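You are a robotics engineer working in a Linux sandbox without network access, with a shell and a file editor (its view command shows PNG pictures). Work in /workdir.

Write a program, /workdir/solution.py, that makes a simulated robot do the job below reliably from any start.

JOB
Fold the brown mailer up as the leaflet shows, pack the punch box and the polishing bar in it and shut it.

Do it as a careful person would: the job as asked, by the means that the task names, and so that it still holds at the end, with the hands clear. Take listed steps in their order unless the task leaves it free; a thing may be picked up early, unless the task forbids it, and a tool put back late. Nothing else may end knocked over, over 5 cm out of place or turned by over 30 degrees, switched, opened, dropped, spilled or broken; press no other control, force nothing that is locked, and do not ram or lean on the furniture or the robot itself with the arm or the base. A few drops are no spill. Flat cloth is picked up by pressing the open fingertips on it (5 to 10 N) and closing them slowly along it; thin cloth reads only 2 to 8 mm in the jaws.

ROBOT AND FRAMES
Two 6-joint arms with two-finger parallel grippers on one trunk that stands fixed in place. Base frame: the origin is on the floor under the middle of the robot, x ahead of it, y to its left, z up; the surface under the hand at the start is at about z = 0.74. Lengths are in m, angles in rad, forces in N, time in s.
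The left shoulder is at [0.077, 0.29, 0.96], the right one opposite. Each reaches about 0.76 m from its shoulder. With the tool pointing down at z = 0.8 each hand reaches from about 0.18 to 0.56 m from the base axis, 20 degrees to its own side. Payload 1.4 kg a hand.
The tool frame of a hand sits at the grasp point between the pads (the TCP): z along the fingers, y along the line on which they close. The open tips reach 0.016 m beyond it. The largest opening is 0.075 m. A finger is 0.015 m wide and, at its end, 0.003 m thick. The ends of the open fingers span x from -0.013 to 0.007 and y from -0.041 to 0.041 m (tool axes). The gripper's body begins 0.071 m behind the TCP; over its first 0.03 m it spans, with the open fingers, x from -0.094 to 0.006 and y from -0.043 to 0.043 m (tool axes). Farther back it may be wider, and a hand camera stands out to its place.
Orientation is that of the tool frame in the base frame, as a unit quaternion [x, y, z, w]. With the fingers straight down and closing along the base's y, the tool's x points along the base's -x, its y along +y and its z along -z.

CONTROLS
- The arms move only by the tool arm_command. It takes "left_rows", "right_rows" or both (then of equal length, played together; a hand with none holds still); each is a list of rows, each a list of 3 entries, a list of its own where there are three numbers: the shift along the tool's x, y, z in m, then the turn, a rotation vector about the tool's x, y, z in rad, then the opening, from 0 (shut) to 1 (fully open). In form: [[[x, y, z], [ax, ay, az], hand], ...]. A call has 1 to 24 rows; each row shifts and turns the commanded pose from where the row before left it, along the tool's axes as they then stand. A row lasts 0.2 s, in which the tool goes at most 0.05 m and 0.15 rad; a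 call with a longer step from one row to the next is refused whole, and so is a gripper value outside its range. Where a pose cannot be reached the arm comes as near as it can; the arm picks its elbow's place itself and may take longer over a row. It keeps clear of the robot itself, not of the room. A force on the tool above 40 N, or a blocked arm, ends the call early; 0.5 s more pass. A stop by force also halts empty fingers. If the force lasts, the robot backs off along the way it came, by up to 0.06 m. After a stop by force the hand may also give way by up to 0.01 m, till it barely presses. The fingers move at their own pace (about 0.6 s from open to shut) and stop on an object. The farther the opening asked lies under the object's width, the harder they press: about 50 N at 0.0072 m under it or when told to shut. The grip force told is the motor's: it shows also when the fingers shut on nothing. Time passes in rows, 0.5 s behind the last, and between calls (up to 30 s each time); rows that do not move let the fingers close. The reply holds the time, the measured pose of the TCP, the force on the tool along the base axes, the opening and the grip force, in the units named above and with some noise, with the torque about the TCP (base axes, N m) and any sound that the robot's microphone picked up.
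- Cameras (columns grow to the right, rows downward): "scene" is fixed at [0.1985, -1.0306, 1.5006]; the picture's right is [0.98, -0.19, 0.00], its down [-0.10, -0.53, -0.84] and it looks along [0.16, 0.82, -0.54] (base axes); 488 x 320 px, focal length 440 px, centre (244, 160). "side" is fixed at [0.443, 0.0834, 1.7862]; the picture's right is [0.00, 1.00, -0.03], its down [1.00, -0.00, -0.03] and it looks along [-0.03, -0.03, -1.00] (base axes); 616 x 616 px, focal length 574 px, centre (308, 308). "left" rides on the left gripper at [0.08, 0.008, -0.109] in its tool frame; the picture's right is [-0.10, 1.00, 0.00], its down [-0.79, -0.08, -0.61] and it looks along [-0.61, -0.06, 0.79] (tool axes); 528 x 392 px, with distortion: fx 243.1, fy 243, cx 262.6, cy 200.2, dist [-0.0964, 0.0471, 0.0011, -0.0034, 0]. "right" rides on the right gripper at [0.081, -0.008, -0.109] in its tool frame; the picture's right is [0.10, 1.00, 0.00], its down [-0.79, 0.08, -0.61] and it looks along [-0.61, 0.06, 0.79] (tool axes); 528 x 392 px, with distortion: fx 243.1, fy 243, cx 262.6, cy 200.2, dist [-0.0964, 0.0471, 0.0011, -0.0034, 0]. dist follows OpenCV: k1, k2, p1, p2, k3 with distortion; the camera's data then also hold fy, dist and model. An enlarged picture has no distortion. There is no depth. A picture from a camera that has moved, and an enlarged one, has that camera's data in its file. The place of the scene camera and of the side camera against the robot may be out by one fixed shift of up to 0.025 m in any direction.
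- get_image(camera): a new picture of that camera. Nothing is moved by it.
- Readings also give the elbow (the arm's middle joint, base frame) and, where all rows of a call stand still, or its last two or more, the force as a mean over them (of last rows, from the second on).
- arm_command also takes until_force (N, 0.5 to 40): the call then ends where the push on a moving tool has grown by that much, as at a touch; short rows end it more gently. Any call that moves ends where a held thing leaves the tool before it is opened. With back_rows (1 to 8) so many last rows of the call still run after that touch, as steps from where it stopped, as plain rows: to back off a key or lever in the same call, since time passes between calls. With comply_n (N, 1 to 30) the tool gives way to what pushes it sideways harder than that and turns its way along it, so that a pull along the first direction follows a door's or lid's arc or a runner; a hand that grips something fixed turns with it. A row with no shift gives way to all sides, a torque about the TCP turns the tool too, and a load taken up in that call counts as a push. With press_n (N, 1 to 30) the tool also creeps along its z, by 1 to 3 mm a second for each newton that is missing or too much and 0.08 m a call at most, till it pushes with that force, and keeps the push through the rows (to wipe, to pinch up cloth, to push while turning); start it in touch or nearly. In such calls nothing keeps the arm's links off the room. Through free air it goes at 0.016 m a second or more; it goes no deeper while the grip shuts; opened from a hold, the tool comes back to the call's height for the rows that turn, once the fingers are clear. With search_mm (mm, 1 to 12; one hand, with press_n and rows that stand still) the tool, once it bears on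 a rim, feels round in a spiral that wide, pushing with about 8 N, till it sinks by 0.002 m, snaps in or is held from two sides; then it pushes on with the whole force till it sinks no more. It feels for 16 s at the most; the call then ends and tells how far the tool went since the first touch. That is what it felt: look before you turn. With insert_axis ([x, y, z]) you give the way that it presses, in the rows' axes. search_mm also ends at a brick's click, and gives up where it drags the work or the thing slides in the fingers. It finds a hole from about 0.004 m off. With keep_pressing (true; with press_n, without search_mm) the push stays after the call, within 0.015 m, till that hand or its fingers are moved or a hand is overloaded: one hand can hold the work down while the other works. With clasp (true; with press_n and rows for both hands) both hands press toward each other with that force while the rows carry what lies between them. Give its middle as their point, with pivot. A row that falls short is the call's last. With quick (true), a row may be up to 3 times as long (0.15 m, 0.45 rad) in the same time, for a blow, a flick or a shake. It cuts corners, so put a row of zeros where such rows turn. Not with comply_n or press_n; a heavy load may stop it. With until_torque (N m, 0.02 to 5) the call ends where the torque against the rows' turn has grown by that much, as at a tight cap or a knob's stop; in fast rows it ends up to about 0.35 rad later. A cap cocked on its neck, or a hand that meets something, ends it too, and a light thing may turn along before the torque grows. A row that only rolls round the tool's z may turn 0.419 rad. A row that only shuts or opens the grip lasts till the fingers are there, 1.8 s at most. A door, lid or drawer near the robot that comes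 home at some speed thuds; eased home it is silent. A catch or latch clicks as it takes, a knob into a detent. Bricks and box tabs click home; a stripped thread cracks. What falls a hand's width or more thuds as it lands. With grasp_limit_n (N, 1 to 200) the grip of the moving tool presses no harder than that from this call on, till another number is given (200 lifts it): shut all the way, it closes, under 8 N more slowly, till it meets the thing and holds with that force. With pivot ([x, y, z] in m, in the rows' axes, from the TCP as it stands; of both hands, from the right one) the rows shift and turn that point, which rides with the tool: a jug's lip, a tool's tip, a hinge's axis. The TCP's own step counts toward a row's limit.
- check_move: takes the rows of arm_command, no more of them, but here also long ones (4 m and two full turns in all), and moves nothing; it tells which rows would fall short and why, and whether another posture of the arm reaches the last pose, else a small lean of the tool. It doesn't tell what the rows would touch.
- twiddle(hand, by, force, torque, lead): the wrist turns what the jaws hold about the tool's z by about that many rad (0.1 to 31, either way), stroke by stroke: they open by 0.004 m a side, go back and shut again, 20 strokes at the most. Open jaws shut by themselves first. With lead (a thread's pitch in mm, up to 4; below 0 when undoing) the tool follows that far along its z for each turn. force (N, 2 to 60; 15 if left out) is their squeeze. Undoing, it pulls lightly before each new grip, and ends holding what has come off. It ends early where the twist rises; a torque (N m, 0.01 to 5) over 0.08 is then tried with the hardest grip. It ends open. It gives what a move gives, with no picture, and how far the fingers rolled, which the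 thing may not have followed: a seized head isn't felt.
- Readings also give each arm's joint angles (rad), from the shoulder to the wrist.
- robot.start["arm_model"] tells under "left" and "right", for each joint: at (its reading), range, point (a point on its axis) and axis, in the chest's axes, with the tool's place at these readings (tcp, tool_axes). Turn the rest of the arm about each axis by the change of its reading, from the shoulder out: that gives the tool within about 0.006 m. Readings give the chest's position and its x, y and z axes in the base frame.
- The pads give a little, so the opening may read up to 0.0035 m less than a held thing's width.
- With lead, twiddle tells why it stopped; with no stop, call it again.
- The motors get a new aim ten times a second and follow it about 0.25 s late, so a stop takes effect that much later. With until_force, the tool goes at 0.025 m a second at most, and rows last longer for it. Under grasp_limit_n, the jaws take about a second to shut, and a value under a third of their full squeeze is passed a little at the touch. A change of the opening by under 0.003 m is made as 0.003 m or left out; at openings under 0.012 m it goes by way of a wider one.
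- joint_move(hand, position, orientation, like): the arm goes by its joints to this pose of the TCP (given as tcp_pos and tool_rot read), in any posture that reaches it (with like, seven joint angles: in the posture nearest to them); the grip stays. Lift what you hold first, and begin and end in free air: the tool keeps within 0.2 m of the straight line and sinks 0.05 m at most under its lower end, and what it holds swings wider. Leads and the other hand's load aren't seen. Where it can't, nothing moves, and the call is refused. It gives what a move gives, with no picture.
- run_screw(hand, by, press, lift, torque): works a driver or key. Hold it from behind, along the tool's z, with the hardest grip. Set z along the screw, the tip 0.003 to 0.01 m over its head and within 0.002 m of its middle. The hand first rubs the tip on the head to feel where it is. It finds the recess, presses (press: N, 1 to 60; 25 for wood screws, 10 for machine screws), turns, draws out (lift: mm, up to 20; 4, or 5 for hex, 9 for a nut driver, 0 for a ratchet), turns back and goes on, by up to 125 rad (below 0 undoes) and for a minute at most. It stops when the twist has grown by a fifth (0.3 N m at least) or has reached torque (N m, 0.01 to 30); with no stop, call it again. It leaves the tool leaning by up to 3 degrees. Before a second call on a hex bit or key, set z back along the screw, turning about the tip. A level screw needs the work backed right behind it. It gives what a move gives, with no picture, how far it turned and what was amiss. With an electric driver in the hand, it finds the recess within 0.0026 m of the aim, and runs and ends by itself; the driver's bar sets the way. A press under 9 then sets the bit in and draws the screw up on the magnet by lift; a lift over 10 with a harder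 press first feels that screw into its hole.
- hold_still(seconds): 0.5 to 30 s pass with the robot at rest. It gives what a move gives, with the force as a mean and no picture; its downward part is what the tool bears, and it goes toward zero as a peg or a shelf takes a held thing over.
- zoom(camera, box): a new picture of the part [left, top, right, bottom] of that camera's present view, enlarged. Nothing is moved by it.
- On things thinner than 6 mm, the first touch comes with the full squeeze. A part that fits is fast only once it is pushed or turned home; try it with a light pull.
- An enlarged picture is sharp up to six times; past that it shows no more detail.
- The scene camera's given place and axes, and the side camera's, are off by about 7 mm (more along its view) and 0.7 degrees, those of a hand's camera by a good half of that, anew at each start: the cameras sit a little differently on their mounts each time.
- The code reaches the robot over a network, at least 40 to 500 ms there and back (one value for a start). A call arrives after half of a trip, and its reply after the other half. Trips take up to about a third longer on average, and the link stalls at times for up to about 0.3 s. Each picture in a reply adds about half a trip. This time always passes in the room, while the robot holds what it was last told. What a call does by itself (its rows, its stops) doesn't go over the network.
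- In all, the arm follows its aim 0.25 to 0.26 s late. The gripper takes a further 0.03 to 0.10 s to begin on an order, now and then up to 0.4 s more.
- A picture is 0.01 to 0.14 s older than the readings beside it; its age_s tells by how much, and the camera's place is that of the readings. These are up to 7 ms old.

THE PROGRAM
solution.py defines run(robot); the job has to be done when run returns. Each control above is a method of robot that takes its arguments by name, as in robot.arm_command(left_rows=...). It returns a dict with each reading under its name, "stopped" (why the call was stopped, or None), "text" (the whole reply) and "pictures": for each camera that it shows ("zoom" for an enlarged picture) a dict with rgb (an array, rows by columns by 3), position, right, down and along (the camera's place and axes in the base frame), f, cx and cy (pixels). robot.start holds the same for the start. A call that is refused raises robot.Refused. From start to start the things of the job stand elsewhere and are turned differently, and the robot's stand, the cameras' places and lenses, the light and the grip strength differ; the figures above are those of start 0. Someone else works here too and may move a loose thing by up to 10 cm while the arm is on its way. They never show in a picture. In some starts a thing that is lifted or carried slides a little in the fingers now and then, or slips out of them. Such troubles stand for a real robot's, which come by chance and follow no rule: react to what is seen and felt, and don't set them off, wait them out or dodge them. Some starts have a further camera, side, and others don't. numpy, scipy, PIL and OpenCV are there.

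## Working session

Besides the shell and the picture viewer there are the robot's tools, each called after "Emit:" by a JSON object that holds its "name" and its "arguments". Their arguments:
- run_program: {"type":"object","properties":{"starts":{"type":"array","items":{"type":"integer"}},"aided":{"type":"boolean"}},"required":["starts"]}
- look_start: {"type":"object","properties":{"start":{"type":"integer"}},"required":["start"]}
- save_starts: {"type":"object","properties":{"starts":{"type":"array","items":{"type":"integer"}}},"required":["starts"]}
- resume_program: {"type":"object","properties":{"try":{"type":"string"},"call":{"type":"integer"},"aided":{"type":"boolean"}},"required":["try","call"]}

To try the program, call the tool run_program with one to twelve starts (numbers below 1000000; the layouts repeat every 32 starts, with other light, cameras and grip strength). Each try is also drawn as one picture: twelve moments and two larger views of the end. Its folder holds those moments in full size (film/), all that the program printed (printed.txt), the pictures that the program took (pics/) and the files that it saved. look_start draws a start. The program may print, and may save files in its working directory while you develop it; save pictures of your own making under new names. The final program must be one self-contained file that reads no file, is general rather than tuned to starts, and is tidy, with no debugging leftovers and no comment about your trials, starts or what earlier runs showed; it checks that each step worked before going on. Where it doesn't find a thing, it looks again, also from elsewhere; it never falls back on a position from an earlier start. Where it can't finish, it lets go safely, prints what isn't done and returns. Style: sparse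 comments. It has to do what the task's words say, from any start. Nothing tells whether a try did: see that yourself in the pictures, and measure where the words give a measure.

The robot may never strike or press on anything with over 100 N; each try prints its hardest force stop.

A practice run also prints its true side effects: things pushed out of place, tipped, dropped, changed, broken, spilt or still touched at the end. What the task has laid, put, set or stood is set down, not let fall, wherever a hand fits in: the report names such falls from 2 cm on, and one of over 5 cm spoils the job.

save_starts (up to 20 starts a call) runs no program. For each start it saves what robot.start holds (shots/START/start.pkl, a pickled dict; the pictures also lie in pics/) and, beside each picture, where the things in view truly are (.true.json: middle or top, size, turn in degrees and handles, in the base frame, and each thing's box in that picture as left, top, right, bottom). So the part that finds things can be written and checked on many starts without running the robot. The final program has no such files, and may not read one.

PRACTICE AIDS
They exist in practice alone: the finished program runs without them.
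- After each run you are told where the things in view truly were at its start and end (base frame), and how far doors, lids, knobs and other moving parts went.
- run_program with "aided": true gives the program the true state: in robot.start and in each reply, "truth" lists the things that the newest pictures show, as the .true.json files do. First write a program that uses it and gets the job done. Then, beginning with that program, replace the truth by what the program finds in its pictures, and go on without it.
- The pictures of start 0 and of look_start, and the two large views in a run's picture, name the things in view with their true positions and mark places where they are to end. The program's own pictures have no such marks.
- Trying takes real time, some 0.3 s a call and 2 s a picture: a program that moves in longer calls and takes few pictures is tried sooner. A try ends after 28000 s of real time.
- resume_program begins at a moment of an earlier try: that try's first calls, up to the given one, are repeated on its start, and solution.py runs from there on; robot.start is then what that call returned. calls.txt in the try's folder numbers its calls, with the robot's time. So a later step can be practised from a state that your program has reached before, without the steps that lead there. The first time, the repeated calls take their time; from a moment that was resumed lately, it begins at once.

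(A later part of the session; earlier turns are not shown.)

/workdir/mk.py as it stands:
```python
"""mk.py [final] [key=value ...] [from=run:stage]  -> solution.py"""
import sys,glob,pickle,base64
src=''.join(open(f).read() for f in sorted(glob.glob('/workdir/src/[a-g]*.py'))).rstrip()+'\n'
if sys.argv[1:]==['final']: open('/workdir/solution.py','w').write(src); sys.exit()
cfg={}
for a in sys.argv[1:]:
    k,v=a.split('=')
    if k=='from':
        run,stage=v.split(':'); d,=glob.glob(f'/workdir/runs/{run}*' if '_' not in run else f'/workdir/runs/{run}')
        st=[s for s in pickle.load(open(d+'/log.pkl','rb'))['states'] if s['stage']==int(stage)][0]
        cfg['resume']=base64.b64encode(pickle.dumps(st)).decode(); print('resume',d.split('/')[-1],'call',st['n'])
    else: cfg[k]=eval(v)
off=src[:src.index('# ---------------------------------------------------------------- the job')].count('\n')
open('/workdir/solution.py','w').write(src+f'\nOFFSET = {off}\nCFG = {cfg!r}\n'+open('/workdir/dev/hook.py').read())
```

```bash
cd /workdir && sed -n 1,370p src/g_job.py
```

```text
# ---------------------------------------------------------------- the job

def lid_grip(m, force=ZERO):
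    return m.grip('lid', 56, 150, 212, -1, force)


def across_wall(m, lean, tilt):
    """Tool axes with the jaws across a side wall; the tool leans in from the side and away from the robot."""
    down, back = m.dir(-sin(lean), 0, -cos(lean)), m.dir(0, 1, 0)
    return axes_of(down * sin(tilt) - back * cos(tilt), down * cos(tilt) + back * sin(tilt))


def jaw_on(point, normal, axes, opening, gap, push):
    """The finger that lies toward +opening touches a face at this point and pushes against its normal."""
    corner = axes[:, 0] * (1.5 - 5.5 * np.clip(axes[:, 0] @ normal / .08, -1, 1)) + opening * (gap / 2 + 3 * (opening @ normal < 0))
    return Way(point - corner / 1e3, axes, gap, -push * normal)


def vee(m, lid, tuck, tilt, force, gap=None, reach=32, lid_reach=None, out=0):
    """The jaws astride the corner of lid and tuck flap, one finger on the outside of each."""
    bent = m.to(lid=lid, tuck=tuck)
    across, down, aside = m.dir(0, cos(tilt), sin(tilt)), m.dir(0, sin(tilt), -cos(tilt)), m.dir(1, 0, 0)
    axes = axes_of(down * sin(50) + aside * cos(50), down * cos(50) - aside * sin(50))
    if gap is None:
        point, normal = bent.at(25, 198 + reach, -1.5 - out, 'tuck'), bent.dir(0, 0, -1, 'lid')
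        gap = (bent.at(0, 198, -1.5, 'lid') - point) @ normal / (across @ normal) * 1e3
    else:
        point = bent.at(25, 198 - lid_reach, -1.5, 'lid') - across * gap / 1e3
    return Way(point + across * gap / 2e3 - axes[:, 0] * .007, axes, gap, m.dir(0, -force[1], -force[0]))


def item_grip(pose, flip, lean, tilt):
    axes = about(UP, pose[2] + flip) @ about(AHEAD, tilt) @ about(LEFT, -lean) @ DOWN
    return Way(vec(*pose[:2], TABLE + .007 + .009 * abs(sin(tilt))) + axes[:, 2] * (.006, .006, 0), axes)


class Job(Scout):
    def __init__(self, robot):
        super().__init__(robot)
        self.held = self.lid_hand = None

    def home(self, x=.44, y=0, turn=0):
        """A pose with the front wall toward the robot."""
        return vec(x + max(0, self.edge - .38), y, turn - 90)

    def stations(self):
        """Poses with the lid toward the lid hand: to begin, to fold the front wall and to fold the back wall."""
        x, side = np.clip(self.edge + .13, .405, .455), self.lid_hand.side
        return [vec(x, y * side, 90 + turn * side) for x, y, turn in ((x, -.02, -90), (x, -.1, -70), (min(x, .435), .04, -117))]

    # Small moves

    def press(self, hand, point, axes, force):
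        tip = point + UP * HALF_CARD - tip_corner(axes, UP)
        self.travel(hand, Way(tip + UP * .035, axes, 0))
        hand.line(Way(tip + UP * .012))
        hand.line(Way(tip), Way(force=force), step=.006)
        self.go()

    def enter(self, hand, way, gap, offset):
        self.travel(hand, Way(way.tip + offset, way.axes, gap))
        hand.line(Way(way.tip), step=.015)

    def pinch(self, hand, way, gap, offset):
        self.enter(hand, way, gap, offset)
        hand.pause(5, gap=0)
        self.go()
        if not 1.2 < hand.opening < 7:
            raise Trouble(f'the {hand.name} hand missed the card')

    def sweep(self, hand, m, flap, contact, angle, end, radius, push, most):
        """Pushes a flap round its crease; the push follows what the flap turns out to need."""
        aside, last = 0, angle
        for _ in range(16):
            goal = min(end, max(angle + 17, 28))
            for step in np.linspace(last, goal, 2 + int(abs(goal - last) / 9))[1:]:
                bent = m.to(**{flap: step})
                ahead, out = bent.dir(0, 0, 1, flap), bent.dir(flap != 'tuck', flap == 'tuck', 0, flap)
                force = ahead * push * np.interp(step, (0, 17, 32, 60), (0, 1, 1, .68)) + out * aside
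                hand.line(replace(contact(step), force=force), step=.01)
            self.braced(hand)
            lag, slope = hand.lag(), hand.jacobian(hand.measured)
            angle, last = goal + np.degrees(np.arctan2(lag @ ahead, radius + lag @ out)), goal
            if angle > end - 5:
                return push * .68
            give = slope / STIFFNESS @ slope.T
            push = np.clip(push - np.clip(.7 * (lag @ ahead) / (ahead @ give @ ahead), -1.2, 1.5), .5, most)
            aside = np.clip(.7 * aside - .35 * (lag @ out) / (out @ give @ out), -1, 1)
        raise Trouble(f'the {flap} does not give')

    # Holding the mailer by its lid

    def hold_lid(self, hand, pose):
        """The hand takes the lid, unless it has it, and carries the mailer to the pose."""
        if self.holder is not hand:
            if self.holder:
                self.carry(self.home())
                self.let_go()
                self.look()
            self.held = self.mailer.of(hand)
            way = lid_grip(self.held)
            self.pinch(hand, way, 34, -.07 * way.axes[:, 2])
            self.holder = hand
        self.carry(pose)

    def carry(self, pose):
        self.retire(self.other(self.holder))
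        if self.holder.way.force.any():
            self.holder.line(lid_grip(self.held, -UP))
        self.holder.line(*[lid_grip(self.held.to(self.held.toward(pose, part))) for part in np.arange(1, 7) / 6], step=.015)
        self.go()
        self.held, self.mailer = self.held.to(pose), self.mailer.to(pose)

    def upright(self):
        """Raises back wall and lid into one upright plane and presses the mailer on the table.

        The hand also pushes forward, or the lid's spring would tip the box back.
        """
        hand, m, lid, back = self.holder, self.held, self.held['lid'], self.held.dir(0, 1, 0)
        if m['back'] < 85:
            hand.line(lid_grip(m.to(back=88, lid=lid + 7), -UP), lid_grip(m.to(back=92, lid=lid + 5), -4 * UP), step=.008)
        hand.line(Way(force=-15 * UP - 2 * back), lid_grip(m.to(back=92, lid=6), -15 * UP - 3 * back),
                  lid_grip(m.to(back=92, lid=-3), -15 * UP - 3.6 * back), step=.008)
        self.go()
        for _ in range(2):
            ahead = np.clip(.003 - hand.lag() @ back, 0, .008)
            if m['back'] > 85 and ahead > .002:
                m, self.mailer = (each.to(each.pose - back * ahead) for each in (m, self.mailer))
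                hand.line(hand.way.shifted(-back * ahead), Way())
                self.go()
        self.held, self.mailer = m.to(back=89, lid=11), self.mailer.to(back=89, lid=0)

    def let_go(self):
        if self.holder:
            self.holder.withdraw(.08, 34)
            self.go()
            self.holder, self.mailer = None, self.mailer.to(lid=9)

    # Laying the blank out

    def lay_out(self):
        """Turns the blank's lid to the nearer side, with the items out of the way."""
        self.lid_hand = self.left if abs(wrap(self.mailer.pose[2])) < 90 else self.right
        self.clear_table()
        self.look()
        for _ in range(14):
            goal = self.stations()[0]
            if abs(wrap(goal[2] - self.mailer.pose[2])) < 7 and norm(self.mailer.to(goal).at(0, 20, 0) - self.mailer.at(0, 20, 0)) < .015:
                self.clear_table()
                return self.look()
            self.drag()
            self.look(moving=False)
        raise Trouble('the blank does not follow the fingers')

    def drag(self):
        """One stroke of two fingertips on the blank. It slips under them, so they go farther than it has to."""
        m, goal = self.mailer, self.stations()[0]
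        middle, turn = m.at(0, 20, 0), wrap(goal[2] - m.pose[2])
        off = m.to(goal).at(0, 20, 0) - middle
        turn, off = np.clip(turn * 1.7 + np.clip(turn * 2, -12, 12), -80, 80), off * min(1.5, .1 / norm(off))

        def stroke(hand, part, span):
            points = [middle + off * k + about(UP, turn * part * (k - .5)) @ LEFT * span * hand.side for k in np.linspace(0, 1, 16)]
            options = [[Way(point, hand.aim(*aim)) for point in points] for aim in ((45, 25), (30, 40), (75, 25), (80, 40))]
            return next((ways for ways in options if self.ease(hand, *ways[::5]) > .05), None)

        plans = ([stroke(hand, part, span) for hand in self.hands] for span in (.085, .07) for part in (1, .6, .2))
        strokes = next((plan for plan in plans if all(plan)), None)
        if strokes is None:
            raise Trouble('the blank is out of reach')
        for hand, ways in zip(self.hands, strokes):
            self.press(hand, ways[0].tip, ways[0].axes, -5 * UP)
        for hand, ways in zip(self.hands, strokes):
            offset = hand.way.tip - ways[0].tip
            hand.line(*[Way(b.tip + offset, force=2.2 * unit(b.tip - a.tip) - 5 * UP) for a, b in zip(ways, ways[1:])])
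        self.go()
        for hand in self.hands:
            hand.shift(UP * .04)
            hand.pause(3, gap=OPEN)
        self.go()
        self.mailer = m.to(m.pose + (*off[:2] * .65, turn * .5))

    # Front and back wall

    def crease_lid(self):
        """Bends the lid up a little, by pushing on the tuck flap's cut edge, so that fingers fit under it."""
        self.lay_out()
        hand, other = self.lid_hand, self.other(self.lid_hand)
        m = self.mailer.of(hand)
        self.press(other, m.at(0, 85, 0), other.aim(90, 30, 90), m.dir(0, 4, -17))

        def edge(lid, beyond=0, force=None):
            return Way(m.to(lid=lid).at(0, 249.5 + beyond, -1, 'tuck') + m.dir(0, .003, 0), force=force)

        start = max(0, m['lid'] - 1)
        self.travel(hand, Way(edge(start, 7).tip + UP * .035, hand.aim(90, 4, 90), 0))
        hand.line(edge(start, 7).shifted(UP * .012))
        hand.line(edge(start, 7).shifted(-.002 * UP), edge(start, -8).shifted(-.001 * UP), edge(start, 0, m.dir(0, -9, -2.5)), step=.004)
        self.go()
        for angles in ((2, 5, 8, 12), (16, 20, 25), (30, 36), (42, 48)):
            hand.line(*[edge(lid, 0, m.to(lid=lid).dir(0, -9, min(1.6, lid * .08), 'lid')) for lid in angles if lid > start], step=.008)
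            self.go()
        hand.line(edge(35, 0, m.dir(0, -3, 0)), edge(25, 10, ZERO), edge(25, 30))
        self.go()
        other.shift(UP * .06)
        self.go()
        self.mailer = m.to(lid=15)

    def fold_front(self):
        """One hand rocks the blank by its raised lid; the other takes the front wall and bends it well over."""
        hand, other = self.lid_hand, self.other(self.lid_hand)
        m = self.mailer.of(hand)
        _, bend, leave = self.stations()

        def grip(front, pose=None, lift=0, push=0, heading=100):
            return m.to(pose, lift=lift, front=front).grip('front', 30, -72, heading, 1, -push * UP)

        if m['front'] < 30:
            self.travel(hand, Way(m.at(0, 150, 25, 'lid'), hand.aim(70, 30), 0))
            hand.line(Way(m.at(0, 150, 4)), Way(force=-6 * UP), step=.006)
            self.go()
            self.mailer = m.to(rock=-m['lid'], lift=m['lid'])
            self.pinch(other, grip(30, lift=20.5, heading=110), 57, m.dir(0, -.06, 0))
            self.mailer = m
            hand.shift(UP * .07)
            self.retire(hand)
            other.line(grip(40, lift=8, heading=110), grip(50, push=5, heading=108), grip(60, push=5, heading=105), step=.01)
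        else:
            way = grip(m['front'])
            self.retire(hand)
            self.pinch(other, way, 30, -.05 * way.axes[:, 2])
        first = max(60, m['front'])
        other.line(*[grip(first + (90 - first) * k, m.toward(bend, k), push=3) for k in np.linspace(0, 1, 8)], step=.02)
        other.line(*[grip(front, bend, push=6) for front in (100, 110, 120, 128, 134, 138)], step=.01)
        self.wait(7)
        other.line(*[grip(front, bend, push=2) for front in (125, 110, 95, 80)])
        other.line(*[grip(80, m.to(bend).toward(leave, k), push=1) for k in np.arange(1, 10) / 9], step=.02)
        self.settle(other)
        other.withdraw(.06, 22)
        self.go()
        self.mailer = m.to(leave, front=80)

    def fold_back(self):
        """One hand takes the tuck flap and swings the back wall over, then turns the front toward the robot."""
        hand, other = self.lid_hand, self.other(self.lid_hand)
        m = self.mailer.of(hand)
        self.press(other, m.of(other).at(130, 0, 0), other.aim(80, 55, 60), -11 * UP)

        def grip(back, lid, force=ZERO, pose=None):
            return m.to(pose, back=back, lid=lid, tuck=0).grip('tuck', -10, 215, -140, -1, force)

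        way = Way(m.at(-10, 215, 0, 'tuck'), grip(max(30, m['back'] + m['lid']), 0).axes)
        self.pinch(hand, way, 45, m.dir(.03, .052, 0, 'tuck'))
        steps = zip((18, 25, 35, 45, 55, 65, 75, 85, 95, 105, 115, 122), (14, 16, 18, 18, 18, 18, 16, 16, 14, 14, 12, 12))
        hand.line(*[grip(back, lid, m.to(back=back).dir(0, 0, 1.8, 'back')) for back, lid in steps if back > m['back']])
        hand.line(Way(force=m.dir(0, -1, -3.5)))
        self.go()
        self.mailer = m.to(back=115, lid=12)
        other.withdraw(.05)
        self.retire(other)
        hand.line(*[grip(back, lid, m.dir(0, -.5, -4.5)) for back, lid in ((128, 10), (134, 8), (140, 6), (144, 4))])
        self.wait(7)
        hand.line(*[grip(back, 12, UP * (82 - back) / 16) for back in (130, 115, 100, 90, 84)])
        self.go()
        hand.line(*[grip(84, 12, pose=m.toward(self.home(), k)) for k in np.arange(1, 10) / 9], step=.015)
        self.settle(hand)
        hand.withdraw(.06, 30)
        self.go()
        self.mailer = m.to(self.home(), back=77, lid=17)

    # Ears and side walls

    def open_ears(self, hand):
        return [ear for ear in ('front_ear', 'back_ear') if self.angle(hand, ear) < 78]

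    def fold_ears(self, hand):
        """The other hand steadies the front wall while this one pushes the ears on its side well over."""
        other = self.other(hand)
        steady = self.mailer.of(other)

        def grip(front, push, pose=None):
            return steady.to(pose, front=front).grip('front', 38, -80, 122, 1, -push * UP)

        way = grip(steady['front'], 0)
        self.pinch(other, way, 30, -.05 * way.axes[:, 2])
        off = steady.toward(self.home(), 1) - steady.pose
        pose = self.home() if norm(off[:2]) > .015 or abs(off[2]) > 6 else steady.pose
        other.line(*[grip(85, 1, steady.toward(pose, k)) for k in np.linspace(0, 1, 5)], grip(85, 7, pose), step=.015)
        self.go()
        self.mailer = steady.to(pose, front=85)
        if pose is not steady.pose:
            self.holder = other
            self.look()
            self.holder = None
        for ear in self.open_ears(hand):
            self.fold_ear(hand, ear)
        other.line(grip(steady['front'], 1, pose))
        other.withdraw(.07, 22)
        hand.shift(UP * .05)
        self.go()

    def fold_ear(self, hand, ear):
        m, front = self.mailer.of(hand), ear == 'front_ear'

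        def contact(angle, push=0):
            bent = m.to(**{ear: angle})
            normal = bent.dir(0, 0, -1, ear)
            axes = hand.aim(np.interp(angle, (0, 90, 150), (65, 60, 72) if front else (80, 60, 58)), 52,
                            np.interp(angle, (90, 140), (90, 102)))
            height = -66 if front else np.interp(angle, (90, 146), (63, 56))
            point = bent.at(np.interp(angle, (60, 140), (109, 105)), height, -1.5, ear)
            return Way(point - tip_corner(axes, normal), axes, 0, -push * normal)

        start = m[ear] - 22
        self.enter(hand, contact(start), 0, m.dir(.04, 0, .012))
        for angles in ((-5, 8, 20, 35), (50, 65, 80, 95), (110, 125, 137, 146)):
            hand.line(*[contact(angle, np.interp(angle - m[ear], (0, 17), (0, 2.7))) for angle in angles if angle > start], step=.008)
            self.go()
        self.wait(4)
        hand.line(*[contact(angle, np.interp(angle, (85, 150), (0, 2.7))) for angle in (135, 120, 105, 90, 75)], step=.015)
        hand.shift(m.dir(.045, 0, .03))
        self.go()
        self.mailer = m.to(**{ear: 90})

    def fold_side(self, hand):
        other, bare = self.other(hand), self.holder is not self.other(hand)
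        self.hold_lid(other, self.home(turn=4 * other.side))
        if bare:
            self.look()
        m = self.mailer.of(hand)
        if m['outer'] < 70 or m['top'] + m['inner'] < 110:
            self.roll(hand, m)
        else:
            self.upright()
            self.enter(hand, Way(m.at(55, 0, 29), across_wall(m, 0, 36)), 60, UP * .055)
        self.mailer = self.mailer.of(hand).to(outer=90, top=85, inner=95)
        self.seat(hand, self.mailer)
        self.lock(hand, self.mailer)

    def roll(self, hand, m):
        """Gets a finger under the side's three panels, raises them and rolls them over the ears."""
        def contact(angles, v, lean, tilt, gap, push, reach=38):
            bent = m.to(**dict(zip(('outer', 'top', 'inner'), angles)))
            return jaw_on(bent.at(144.2 + reach, v, -1.5, 'inner'), bent.dir(0, 0, -1, 'inner'), across_wall(m, lean, tilt),
                          m.dir(-cos(lean), 0, sin(lean)), gap, push)

        self.holder.line(*[lid_grip(self.held.to(rock=rock)) for rock in (0, 8, 16)])
        self.go()
        self.mailer = m.to(rock=14)
        self.enter(hand, Way(m.at(190, 24, 6), across_wall(m, 55, 0)), 0, m.dir(.035, 0, 0))
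        self.go()
        hand.line(contact((12, 1, 1), 22, 55, 0, 0, 1, 44), step=.008)
        self.holder.line(*[lid_grip(self.held.to(rock=rock)) for rock in (8, 0)])
        self.go()
        self.mailer, self.held = (each.to(each.pose - m.dir(0, .004, 0)) for each in (m, self.held))
        self.upright()
        m = self.mailer
        hand.line(*[contact((outer, 5, 4), v, lean, tilt, 0, 1.7) for outer, v, lean, tilt in (
            (25, 18, 55, 4), (40, 13, 55, 10), (55, 9, 52, 16), (70, 4, 48, 21), (88, 0, 45, 25))], step=.015)
        self.go()
        hand.line(*[contact((90, 8, 6), 0, lean, 27, gap, 2) for lean, gap in zip((44, 43, 42, 41, 40, 40), range(10, 70, 10))])
        self.go()
        for steps in (((92, 25, 10, 40, 29, 62), (92, 45, 12, 38, 32, 64), (92, 65, 14, 35, 35, 66), (92, 80, 16, 32, 38, 66)),
                      ((91, 88, 22, 24, 39, 56), (91, 90, 35, 16, 39, 47), (91, 90, 48, 10, 39, 38))):
            hand.line(*[contact(step[:3], 0, *step[3:], 3.5, 36) for step in steps], step=.012)
            self.go()

    def seat(self, hand, m):
        """Squeezes inner and outer wall together, low down, and pulls the inner wall's tab toward its slot."""
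        def astride(width, height, push=0, gap=None):
```

```bash
cd /workdir && sed -n 371,724p src/g_job.py
```

```text
            return Way(m.at(79.5 - width / 2, 0, height), across_wall(m, 0, 36), gap, push * m.dir(0, .28, -1))

        hand.line(astride(33, 29, 2, 33), astride(25, 25, 1, 25), Way())
        self.go()
        for height in (22, 18, 15):
            hand.line(astride(20, height + 1, gap=0), astride(12, height))
            hand.pause(6)
            self.go(grasp_limit_n=32)
            narrow = hand.opening < 11
            hand.line(astride(10, 22, gap=20), Way(), Way(), astride(10, 17), Way())
            self.go(grasp_limit_n=200)
            if narrow:
                break
        for gap in (8.3, 8.7, 9.1):
            hand.pause(5, gap=gap)
            self.go()
            hand.line(astride(10, 14, 24), Way(), Way(), astride(10, 14))
            if self.go() or hand.lag()[2] < 0:
                break
            hand.line(astride(10, 17, gap=20), Way(), Way())
        hand.line(astride(20, 16, gap=30), astride(50, 30, gap=64), Way(), step=.01)
        hand.withdraw(.07)
        self.go()

    def lock(self, hand, m):
        axes = across_wall(m, 0, 34)
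        tip = m.at(72, -6, 61) - tip_corner(axes, UP)
        self.travel(hand, Way(tip + UP * .03, axes, 0))
        hand.line(Way(tip + UP * .012))
        hand.line(Way(tip), Way(force=m.dir(0, 6, -25)), Way(), step=.006)
        hand.shift(UP * .04)
        return self.go()

    # The items

    def grips(self, hand, pose, leans, tilts):
        """The ways (flip, lean, tilt) to take an item at this pose, the best first."""
        def worth(option):
            way = item_grip(pose, *option)
            ease = self.ease(hand, way, way.shifted(UP * .07), *[way.shifted(-back * way.axes[:, 2]) for back in (.03, .07)])
            return ease if ease < .02 else min(ease, .2) + 1 - .008 * abs(option[2] - tilts[0]) - .002 * abs(option[1] - leans[0])

        rated = [(worth(option), option) for option in itertools.product((0, 180), leans, tilts)]
        return [option for value, option in sorted(rated, reverse=True) if value > .02]

    def packing_grips(self, hand, pose):
        return self.grips(hand, pose, (35, 31), np.array([-6, 0, -11]) * hand.side)

    def pick(self, hand, name, option):
        """Looks at an item from just over it, takes it and lifts it. Tells whether it was there."""
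        pose = self.items[name]
        way = item_grip(pose, *option)
        self.travel(hand, Way(way.tip - .07 * way.axes[:, 2], way.axes, OPEN))
        hand.pause(2)
        self.go()
        seen, score = find_item(self.picture(hand.name), name, pose[:2], (.04, .04))
        if score < .45:
            self.locate(name)
            return False
        seen[2] = pose[2] + wrap(seen[2] - pose[2], 180)
        self.items[name], way = seen, item_grip(seen, *option)
        if abs(seen[2] - pose[2]) > 20 or self.ease(hand, way, way.shifted(-.03 * way.axes[:, 2])) < -.01:
            return False
        hand.line(Way(way.tip - .03 * way.axes[:, 2], way.axes, 56), way, step=.012)
        hand.pause(5, gap=0)
        self.go(grasp_limit_n=30)
        if not 30 < hand.opening < 43:
            hand.withdraw(.06, 60)
            self.go(grasp_limit_n=200)
            return False
        axes, middle, half = item_box(name, self.items.pop(name))
        places = middle + np.linspace(-1, 1, 5)[:, None] * axes[:, 0] * (half[0] - .012)
        hand.load = np.c_[(places - way.tip) @ way.axes + TCP_TO_TIP, np.full(5, .02)]
        hand.shift(UP * .03, step=.015)
        self.go()
        return True

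    def set_down(self, hand, way):
        hand.line(way, Way(force=-3 * UP), Way(), step=.005)
        self.go()
        if hand.opening < 12:
            raise Trouble('an item slipped out of the fingers')
        hand.pause(3, gap=44, force=ZERO)
        hand.load = hand.load[:0]
        self.go(grasp_limit_n=200)

    def needed(self):
        """Boxes round the table space that the mailer and the hands will sweep."""
        start, bend, leave = self.stations()
        boxes, last = [], self.mailer.to(front=self.mailer['front'])
        for goal, creases in (start, {}), (bend, {'front': 90}), (leave, {}), (self.home(), {'back': 90}):
            moved = [last.to(last.toward(goal, part), **creases) for part in np.linspace(0, 1, 7)]
            boxes += [box for mailer in moved for box in mailer.boxes()]
            last = moved[-1]
        zones = [(self.lid_hand, start, (35, -170), (40, 75)), (self.lid_hand, start, (-10, 255), (40, 30)),
                 (self.lid_hand, leave, (85, 255), (105, 50))] + [(hand, self.home(), (245, 88), (67, 62)) for hand in self.hands]
        for hand, pose, middle, half in zones:
            m = flat_blank(pose).of(hand)
            boxes.append((m.axes[0], m.at(*middle, 0), vec(*half, 20) / 1e3))
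        return boxes

    def spare(self, name, poses, boxes):
        """How far an item at each of the poses is from the boxes."""
        rim = vec(*[(x, y, -.8) for x in np.linspace(-1, 1, 5) for y in (-1, 1)]) * ITEM_HALF[name]
        rims = np.array([middle + rim @ axes.T for axes, middle, _ in (item_box(name, pose) for pose in poses)])
        return np.min([box_distance(rims, boxes[k:k + 40]).min(1) for k in range(0, len(boxes), 40)], 0)

    def parking(self, hand, name, boxes, least):
        """A grip, a pose clear of the boxes from which the item can be packed, and the waypoint that lays it there."""
        low, high = (self.edge - .008, .15), (self.leaflet(), self.widths[hand] - .003)
        poses = vec(*itertools.product(np.arange(.225, .7, .015), np.arange(.2, .48, .015), range(-90, 90, 30)))
        extent = np.abs(np.stack([cos(poses[:, 2]), sin(poses[:, 2])], 1))
        extent = extent * ITEM_HALF[name][0] + extent[:, ::-1] * ITEM_HALF[name][1]
        poses = poses[((poses[:, :2] - extent > low) & (poses[:, :2] + extent < high)).all(1)] * (1, hand.side, 1)
        spare = self.spare(name, poses, boxes)
        order = np.argsort(.04 * norm(poses[:, :2] - self.items[name][:2]) - np.minimum(spare, .03))
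        options = self.grips(hand, self.items[name], (20, 5, 32, 42, -8, -20), (0, -7, 7, -14, 14))
        for goal in poses[order[spare[order] > least][:200]]:
            if len(self.packing_grips(hand, goal)) > 2:
                for (flip, lean, tilt), turn in itertools.product(options[:12], (0, 180)):
                    way = item_grip(goal, turn, lean, tilt / 2)
                    if self.ease(hand, way, way.shifted(UP * .05)) > .03:
                        return (flip, lean, tilt), goal, way

    def park(self, hand, name, boxes):
        """Moves an item that is too near the boxes, or that cannot be packed from where it lies."""
        if name not in self.items:
            self.locate(name)
        for _ in range(4):
            pose = self.items[name]
            spare = self.spare(name, [pose], boxes)[0] if self.packing_grips(hand, pose) else -1
            if spare > .008 or not (plan := self.parking(hand, name, boxes, spare + .005)):
                return
            option, goal, way = plan
            if self.pick(hand, name, option):
                self.travel(hand, replace(way, gap=0).shifted(UP * .03))
                hand.line(way.shifted(UP * .01))
                self.set_down(hand, way)
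                self.items[name] = goal
                hand.shift(UP * .05)
                self.go()

    def clear_table(self):
        for hand, name in zip(self.hands, ITEM_HALF):
            self.park(hand, name, self.needed())

    def pack(self, hand, name, level):
        other = self.other(hand)
        self.hold_lid(other, self.home(.42, .04 * other.side, -19 * other.side))
        self.upright()
        self.look()
        for _ in range(4):
            self.park(hand, name, self.mailer.boxes())
            options = self.packing_grips(hand, self.items[name])
            if options and self.pick(hand, name, options[0]):
                break
        else:
            raise Trouble(f'the {name} cannot be taken')
        m = self.mailer.of(hand)

        def over(v, height, tilt):
            axes = about(UP, m.pose[2] + 90 + 3 * hand.side) @ about(LEFT, -tilt) @ hand.aim(90, 35)
            return Way(m.at(-3.5, v, height + 8.5), axes)

        way_in = [over(-60, 110, 14), over(-10, 85, 14), over(3, 55, 12), over(5, level + 14, 8)]
        self.travel(hand, replace(way_in[0], gap=0).shifted(m.dir(.13, -.02, .02)))
        hand.line(way_in[0])
        hand.line(*way_in[1:], step=.013)
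        self.set_down(hand, over(5, level, 6.5))
        hand.line(*way_in[::-1], step=.015)
        self.go()

    def packed(self, name):
        return name not in self.items and any(tinted_area(view, name, self.mailer) > 2e-4 for view in self.views)

    # Wings, tuck flap and lid

    def fold_wing(self, hand):
        """Pushes the wing on the hand's side round, then squeezes it against the lid."""
        m = self.mailer.of(hand)
        axes = axes_of(m.dir(cos(72), -sin(72), 0, 'lid'), m.dir(-sin(72), -cos(72), 0, 'lid'))

        def contact(angle, gap=None, push=0):
            bent = m.to(wing=angle)
            return jaw_on(bent.at(98, np.interp(angle, (100, 150), (158, 150)), -1.5, 'wing'), bent.dir(0, 0, -1, 'wing'), axes,
                          m.dir(0, 0, 1, 'lid'), np.interp(angle, (30, 90), (0, 44)) if gap is None else gap, push)

        start = m['wing'] - 22
        self.enter(hand, contact(start), contact(start).gap, m.dir(.04, 0, -.012))
        push = self.sweep(hand, m, 'wing', contact, start, 105, .031, 3.3, 6)
        hand.line(contact(118, 39, push * .7), contact(130, 33, push * .3), contact(142, 26), contact(152, 20), contact(163, 14), step=.01)
        self.braced(hand)
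        self.wait(3)
        hand.line(contact(140, 30), contact(120, 40), contact(100, 46), contact(75, 46), step=.015)
        hand.shift(m.dir(.06, 0, .01))
        self.go()
        self.mailer = m.to(wing=91)

    def offer_lid(self):
        if self.holder is not self.left or norm(self.held.pose - self.home(.425, 0, 7)):
            self.hold_lid(self.left, self.home(.425, 0, 7))
            self.upright()
            self.look()

    def fold_first_wing(self):
        self.offer_lid()
        self.fold_wing(self.right)

    def pinch_tuck(self, hand, v):
        way = self.mailer.of(hand).grip('tuck', 18, v, -135, -1)
        self.pinch(hand, way, 30, -.06 * way.axes[:, 2])

    def fold_tuck(self):
        """Bends the tuck flap in a pinch, then pushes it farther with the upper finger."""
        self.offer_lid()
        hand, m = self.right, self.mailer.of(self.right)
        self.pinch_tuck(hand, 230)
        hand.line(*[m.to(tuck=tuck).grip('tuck', 18, 230, -135, -1) for tuck in np.linspace(m['tuck'], 72, 6)], step=.012)
        self.go()
        axes, normal = hand.way.axes, m.to(tuck=72).dir(0, 0, 1, 'tuck')

        def contact(angle, gap=32, push=0):
            bent = m.to(tuck=angle)
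            return Way(bent.at(20, 236, -1.5, 'tuck') + normal * gap / 2e3, axes, gap, bent.dir(0, 0, push, 'tuck'))

        hand.line(contact(72, 16, 1.5), contact(70, 32, 2), Way(), step=.006)
        self.braced(hand)
        self.sweep(hand, m, 'tuck', contact, 70, 124, .036, 6.2, 9)
        self.wait(2)
        hand.line(contact(105, 32, 2), contact(85, 32, 1), contact(60, 32), step=.012)
        self.braced(hand)
        hand.withdraw(.05)
        self.go()
        self.mailer = m.to(tuck=73)

    def fold_last_wing(self):
        """With a bent wing the lid offers no hold, so the other hand holds the tuck flap."""
        hand, other = self.hands
        self.pinch_tuck(other, 220)
        other.line(Way(force=-7 * UP))
        self.go()
        mailer = self.mailer
        self.let_go()
        self.mailer = mailer
        self.fold_wing(hand)
        other.withdraw(.05, 34)
        self.go()
        self.mailer = self.mailer.to(lid=8)

    def shut(self):
        """One hand squeezes the tuck flap in and carries the lid down; the other presses it home."""
        hand, other = self.hands
        m = self.mailer.of(hand)
        lid, tuck = m['lid'], m['tuck']
        self.retire(other)
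        start = vee(m, lid, tuck, lid - 25, (0, 0), 62, lid_reach=39)
        self.enter(hand, start, 62, m.dir(0, .004, .045))
        hand.line(vee(m, lid + 6, tuck + 12, lid - 23, (1.2, 0), 58, lid_reach=38),
                  vee(m, lid + 12, 95, lid - 21, (2, 0), 52, lid_reach=37), step=.006)
        self.go()
        hand.line(vee(m, lid + 14, 104, lid - 19, (2.3, 0), reach=36), vee(m, lid + 15, 112, lid - 17, (2.3, 0), reach=35),
                  vee(m, lid + 17, 119, lid - 13, (2.3, 0), reach=34), Way(), step=.006)
        self.go()
        for angle, tilt, force in ((40, 12, (2.8, .4)), (48, 20, (2.8, .3)), (56, 26, (2.8, .2)), (62, 28, (3, .2)), (68, 28, (3.5, .2))):
            hand.line(vee(m, angle, 119, tilt, force), step=.006)
        self.go()
        self.mailer = m = m.of(other).to(lid=70, tuck=115)
        axes = other.aim(80, 42)

        def on_lid(angle, push=0):
            return Way(m.to(lid=angle).at(42, 178, -1.5, 'lid') - tip_corner(axes, UP), axes, 0, -push * UP)

        self.travel(other, on_lid(60).shifted(m.dir(.05, 0, .05)))
        other.line(on_lid(62).shifted(UP * .01))
        other.line(on_lid(70), on_lid(72, 2.5), step=.006)
        self.go()
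        hand.withdraw(.08, 46)
        self.go()
        other.line(on_lid(82, 4), on_lid(91, 5), on_lid(91, 9), step=.006)
        self.wait(20)
        other.shift(UP * .06)
        self.go()
        self.mailer = m.to(lid=91, tuck=90)

    # The whole

    def recover(self):
        """Takes both hands off whatever they touch."""
        self.holder = None
        for hand in self.hands:
            hand.cancel()
            hand.line(Way(gap=min(OPEN, hand.opening + 25) if hand.opening > 1 else None, force=ZERO))
            hand.pause(2)
            for way in (-.05 * hand.way.axes[:, 2], UP * .04):
                if self.ease(hand, hand.way.shifted(way)) > 0:
                    hand.shift(way)
            hand.load = hand.load[:0]
        self.go(grasp_limit_n=200)

    def angle(self, hand, panel):
        return self.mailer.of(hand)[panel]

    def stages(self):
        """The job in the leaflet's order: (goal, action, the panels that it moves, the test that it is done)."""
        def ends(hand, *panels):
            return [panel + hand.name[0].upper() for panel in panels]

        yield 'raise the lid', self.crease_lid, ['lid'], lambda: self.mailer['lid'] > 10
        yield 'fold the front wall', self.fold_front, ['front', 'lid'], lambda: self.mailer['front'] > 75
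        yield 'fold the back wall', self.fold_back, ['back', 'lid'], lambda: self.mailer['back'] > 70
        for hand in self.hands:
            yield (f'fold the {hand.name} ears', partial(self.fold_ears, hand), ends(hand, 'front_ear', 'back_ear') + ['back'],
                   lambda hand=hand: not self.open_ears(hand))
        for hand in self.right, self.left:
            yield (f'lock the {hand.name} side wall', partial(self.fold_side, hand), ends(hand, 'outer', 'top', 'inner'),
                   lambda hand=hand: self.angle(hand, 'outer') > 85 and self.angle(hand, 'top') > 80)
        for hand, name, level in (self.left, 'punch box', 0), (self.right, 'polishing bar', 17):
            yield f'pack the {name}', partial(self.pack, hand, name, level), ['floor'], partial(self.packed, name)
        yield 'fold the right wing', self.fold_first_wing, ['wingR'], lambda: self.mailer['wingR'] > 83
        yield 'fold the tuck flap', self.fold_tuck, ['tuck'], lambda: self.mailer['tuck'] > 63
        yield 'fold the left wing', self.fold_last_wing, ['wingL', 'lid'], lambda: self.mailer['wingL'] > 83
        yield 'shut the lid', self.shut, ['lid', 'tuck'], lambda: self.mailer['lid'] > 87

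    def achieve(self, goal, act, worked=None, done=None):
        """Repeats an action till it has run through and, where there is a test, a look shows that it has worked."""
        for _ in range(4):
            try:
                act()
                if not done:
                    return True
            except Trouble as trouble:
                print(f'{goal}: {trouble}')
                self.recover()
            if done:
                self.look(worked)
                if done():
                    return True
        return False

    def work(self):
        stages = [('find the blank and the items', self.survey), *self.stages()]
        try:
            while stages and self.achieve(*stages[0]):
                del stages[0]
        except Trouble as trouble:
            print(trouble)
        if stages:
            print('not done:', ', '.join(stage[0] for stage in stages))
            self.recover()
        self.retire(*self.hands)


def run(robot):
    Job(robot).work()
```

```bash
cd /workdir && python3 mk.py looks=0 && cat off.py tr.py dry.py
```

```text
import glob,pickle,time,sys
for f in sorted(glob.glob('src/[a-g]*.py')): exec(compile(open(f).read(),f,'exec'))
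np.set_printoptions(precision=2,suppress=True,linewidth=220)
def truepose(T):
    T={t['name']:t for t in T}; m=T['brown mailer']; src=[(0,0)];dst=[m['centre'][:2]]
    ref={'back wall':(0,77.2),'front wall':(0,-76.8),'lid':(0,152.4),'tuck flap':(0,224)}
    for n,s in(('left',-1),('right',1)):
        for k,v in{'back ear':(95.5,75.5),'front ear':(95.5,-75.5),'inner wall':(172.9,0),'outer wall':(108,0),'wall top':(140.8,0),'lid wing':(88.3,152.3)}.items(): ref[n+' '+k]=(s*v[0],v[1])
    for k,v in ref.items():
        if 'brown mailer '+k in T: src.append(vec(*v)/1e3); dst.append(T['brown mailer '+k]['centre'][:2])
    src=np.array(src);dst=np.array(dst)
    return least_squares(lambda x:np.r_[((src@about(UP,x[2])[:2,:2].T+x[:2])-dst).ravel(),.0004*(x[2]-m['yaw'])],[*m['centre'][:2],m['yaw']]).x
def draw(view,M,k=1,base=128):
    im=cv2.resize(np.clip(view.rgb[...,::-1]*base,0,255).astype('u1'),None,fx=k,fy=k,interpolation=cv2.INTER_CUBIC)
    panel,P,out,al=shown_edges(view,M)
    if len(P):
        _,off,c,noise=measure_edges(view,P,out,al,.003)
        for (u,v),ok in zip((view.project(P)+.5)*k,(c>.1)&(np.abs(off/noise)<1.5)): cv2.circle(im,(int(u),int(v)),1,(0,255,0) if ok else(0,0,255),-1)
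    return im
def sheet(ims,cols,w=400,f='pics/a.png'):
    ims=[cv2.resize(i,(w,int(i.shape[0]*w/i.shape[1])),interpolation=cv2.INTER_AREA) for i in ims]; rows=[]
    for k in range(0,len(ims),cols):
        r=ims[k:k+cols]; h=max(i.shape[0] for i in r); r=np.hstack([np.pad(i,((0,h-i.shape[0]),(0,0),(0,0))) for i in r]); rows.append(np.pad(r,((0,0),(0,cols*w-r.shape[1]),(0,0))))
    cv2.imwrite(f,np.vstack(rows))
class Replay:
    def __init__(s,L): s.start=L['start']
    def get_image(s,camera): return dict(pictures=s.e['pics'])
    zoom=lambda s,camera,box:dict(pictures=s.e['pics'])
def replay(r,e):
    r.robot.e=e
    for h in r.hands: h.measured,h.opening=e['q'][h.name]
    c=e['a']['camera']; e['pics'][c]=e['pics'].get('zoom',e['pics'].get(c)); return r.picture(c)
_L={}
def load(run):
    if run not in _L: _L[run]=pickle.load(open(f'runs/{run}/log.pkl','rb'))
    return _L[run]
def getview(run,call):
    d=[v for v in load(run)['views'] if v['call']==call][0]; v=View.__new__(View); vars(v).update({k:(e.copy() if hasattr(e,'copy') else e) for k,e in d.items()})
    v.file=f=picfile(run,call); v.rgb=cv2.imread(f)[...,::-1].astype('f4'); v.balance(v.grey); return v
def picfile(run,call):
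    V=[v['call'] for v in load(run)['views']]; return sorted(glob.glob(f'runs/{run}/pics/*.png'),key=lambda f:int(f.split('/')[-1].split('_')[0]))[-len(V):][V.index(call)]
def outline(im,view,box,col=(0,0,255),k=1):
    axes,mid,half=box; C=np.array(list(itertools.product((-1,1),repeat=3))); P=(view.project(mid+(C*half)@axes.T)+.5)*k
    for i in range(8):
        for j in range(i):
            if (C[i]!=C[j]).sum()==1: cv2.line(im,tuple(P[i].astype(int)),tuple(P[j].astype(int)),col,1)
    return im
"""tr.py run from to [all]"""
import sys,re
run,a,b=sys.argv[1],int(sys.argv[2]),int(sys.argv[3]); n=0
for l in open(f'/workdir/runs/{run}/trace.txt'):
    l=l.rstrip(); m=re.match(r'#(\d+) (\d+)s (\S*) ?(.*)',l)
    if m:
        n=int(m[1])
        if not a<=n<=b or (m[4] in('left','right','scene','side') or m[3].startswith(('visit','retire')) and '=' not in m[4] and '(' not in m[4]) and len(sys.argv)<5: continue
        w=[x for x in m[3].split('<') if not x.endswith(':')] or [m[3].split(':')[0]]
        print(n,'<'.join(w[:2]),m[4].replace('-0,','0,').replace(',-0 ',',0 ').replace('| ','',1).replace('; the commanded pose is now the measured one','')[:230])
    elif a<=n<=b: print(l[:150])
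"""Kinematic dry run of src: dry.py start[:edge] ...   (env V=1 verbose)"""
exec(open('off.py').read())
import os,json,io,contextlib,traceback
from scipy.spatial import cKDTree
STIFF0=STIFFNESS.copy()
def shell(x,y,z,d=9):
    g=np.stack(np.meshgrid(*[np.linspace(a,b,max(2,int((b-a)/d)+1)) for a,b in(x,y,z)],indexing='ij'),-1)
    m=np.ones(g.shape[:3],bool); m[1:-1,1:-1,1:-1]=False; return g[m]
FIN=[]
for z in np.arange(16,-59,-4.):
    x0=np.interp(-z,(-16,10,30,45,50),(-4,-27,-44,-69,-90)); t=np.interp(-z,(-16,10,30,48),(3,6,13.5,20))
    for x in np.linspace(x0,7,int((7-x0)/7)+2): FIN+=[(x,0,z),(x,t*(1 if x>-30 else .6),z)]
FIN=np.array(FIN)
RIGID=np.vstack([shell((-94,7),(-42,42),(-101,-60),12),[(-43+30*np.cos(a),30*np.sin(a),z) for a in np.arange(0,6.28,.45) for z in range(-200,-100,14)],shell((0,70),(-10,10),(-128,-116),12),shell((66,106),(-26,26),(-138,-106),12)])
def cloud(side,q,gap):
    p,R,(S,E,J,W,n)=forward(side,q); f=FIN+[0,gap/2,0]; X=np.vstack([f,f*[1,-1,1],RIGID])/1e3
    k=np.cross(unit(W-J),n); E=E+.057*np.cross(unit(J-E),n)
    return p+X@R.T,X[:,2],np.array([[*(a+(c-a)*t),r] for a,c,r,m in((W+.04*k,W+.088*k,.04,3),(W,J,.032,3),(J,E,.046,12)) for t in np.linspace(0,1,m)])
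def apart2(a,aa,c,ca):
    ta,tc=cKDTree(a),cKDTree(c)
    return min(ta.query(c,distance_upper_bound=.06)[0].min(),(ta.query(ca[:,:3])[0]-ca[:,3]).min(),(tc.query(aa[:,:3])[0]-aa[:,3]).min(),(np.linalg.norm(aa[:,None,:3]-ca[:,:3],axis=2)-aa[:,3:]-ca[:,3]).min()-.015)
def truth(n):
    T={}
    for f in glob.glob(f'shots/{n}/pics/*.true.json'):
        d=json.load(open(f))
        for t in (d if isinstance(d,list) else d['things']): T[t['name']]=t
    return T
def where(depth=2):
    return '<'.join(f'{f.name}:{f.lineno}' for f in traceback.extract_stack()[::-1] if 'g_job' in f.filename and f.name not in('achieve','work','run','<lambda>'))
class Mock:
    def __init__(s,n,check=True):
        s.start=pickle.load(open(f'shots/{n}/start.pkl','rb')); s.r={k:v for k,v in s.start.items() if k!='pictures'}; s.r['stopped']=None; s.t=s.n=0; s.notes=[]; s.check=check
        s.low={}; s.P={h:(vec(*s.r[h+'_tcp_pos']),Rotation.from_quat(s.r[h+'_tool_rot']).as_matrix()) for h in('left','right')}
    def arm_command(s,**a):
        bad={}; w=where(); n=len(a.get('left_rows') or a.get('right_rows')); s.n+=1; job=s.job
        def note(k,d,lim):
            if d<lim: bad[k]=min(bad.get(k,9),d)
        for i in range(n):
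            for h in job.hands:
                if h.name+'_rows' not in a: continue
                d,t,g=a[h.name+'_rows'][i]; assert np.linalg.norm(d)<=.05 and np.linalg.norm(t)<=.15 and 0<=g<=1
                p,R=s.P[h.name]; s.P[h.name]=p,R=p+R@d,R@rot(t); s.r[h.name+'_tcp_pos']=p; s.r[h.name+'_tool_rot']=Rotation.from_matrix(R).as_quat()
                s.r[h.name+'_opening']=max(g*.075,.036 if len(h.load) or w.startswith('pick') else .002 if w.startswith('pinch') else 0)
            if not s.check: continue
            Q=[inverse(h.side,*s.P[h.name]) for h in job.hands]
            C=[cloud(h.side,q,s.r[h.name+'_opening']*1e3) for h,q in zip(job.hands,Q)]; note('HANDS',apart2(C[0][0],C[0][2],C[1][0],C[1][2]),.008)
            for h,q,(X,z,arm) in zip(job.hands,Q,C):
                if h.name+'_rows' not in a: continue
                note(h.name[0]+' joint',min(joint_room(q),q[2]-ELBOW_BEND-.1),.04); note(h.name[0]+' PLATE',box_distance(X,FIXTURES[1:2]).min(),.008); note(h.name[0]+' LEAFLET',box_distance(X,job.room()[-3:]).min(),.0)
                note(h.name[0]+' table',X[z<-.012,2].min()-.74,.004)
                for k,p in job.items.items():
                    if not w.startswith(('pick','set_down','park')): note(h.name[0]+' ITEM '+k,box_distance(X,[item_box(k,p)]).min(),.01)
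                if 'pick' not in w and 'park' not in w: s.low.setdefault(w.split('<')[-1].split(':')[0],[]).append(X[X[:,2]<.766,:2])
        s.t+=.7+.2*n
        if bad: s.notes.append(f'{w}: '+', '.join(f'{k} {v*1e3:.0f}' for k,v in bad.items()))
        return dict(s.r)
    def hold_still(s,seconds): s.t+=seconds; return dict(s.r)
class Dry(Job):
    def survey(s):
        s.retire(*s.hands); s.mailer=flat_blank(truepose(list(s.T.values()))); s.edge=s.EDGE; s.widths={s.left:s.W[0]+.004,s.right:s.W[1]+.004}
        s.items={k:vec(*s.T[k]['centre'][:2],s.T[k]['yaw']) for k in ITEM_HALF if s.ITEMS}
    def picture(s,camera,points=None): s.pics+=1
    def recover(s): raise
    def locate(s,name,views=()): pass
    def packed(s,name): return name not in s.items
    def achieve(s,*a):
        try: return Job.achieve(s,*a)
        except Trouble as e: s.failed=e; raise RuntimeError
    def parking(s,hand,name,boxes,least):
        p=Job.parking(s,hand,name,boxes,least); s.robot.notes.append(f'park {name[:3]} {least*1e3-5:.0f}->'+(f'{p[1]} {s.spare(name,[p[1]],boxes)[0]*1e3:.0f}' if p else 'NONE')); return p
RNG=np.random.default_rng(int(os.environ.get('SEED',0)))
def track(views,mailer,worked):
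    p=float(os.environ.get('P',0)) if worked and not JOB.holder else 0; return mailer.to(mailer.pose+RNG.uniform(-1,1,3)*(.001,.001,.3)*p)
def find_item(view,name,*a,**k): return JOB.items[name].copy(),1
EDGES=pickle.load(open('edges.pkl','rb'))
def dry(n,edge=None,check=True,cls=Dry):
    global JOB
    STIFFNESS[:]=STIFF0*1e5
    m=Mock(n,check); JOB=m.job=j=cls(m); j.T=truth(n); j.EDGE=edge or round(EDGES[n][0]-.004,2); j.W=EDGES[n][1:]; j.pics=0; j.ITEMS=True; t0=time.time()
    try:
        j.work()
        m.result='ok'
    except RuntimeError: e=j.failed; m.result=f'FAIL {e} '+'<'.join(f'{f.name}:{f.lineno}' for f in traceback.extract_tb(e.__traceback__)[::-1] if 'g_job' in f.filename and f.name not in('achieve','work'))
    print(n,j.EDGE,m.result,m.n,'calls',round(m.t),'s',j.pics,'pics','cpu',round(time.time()-t0))
    for x in m.notes: print('   ',x)
    return m
if __name__=='__main__':
    for a in sys.argv[1:]: dry(int(a.split(':')[0]),float(a.split(':')[1]) if ':' in a else None,'Q' not in os.environ)
```

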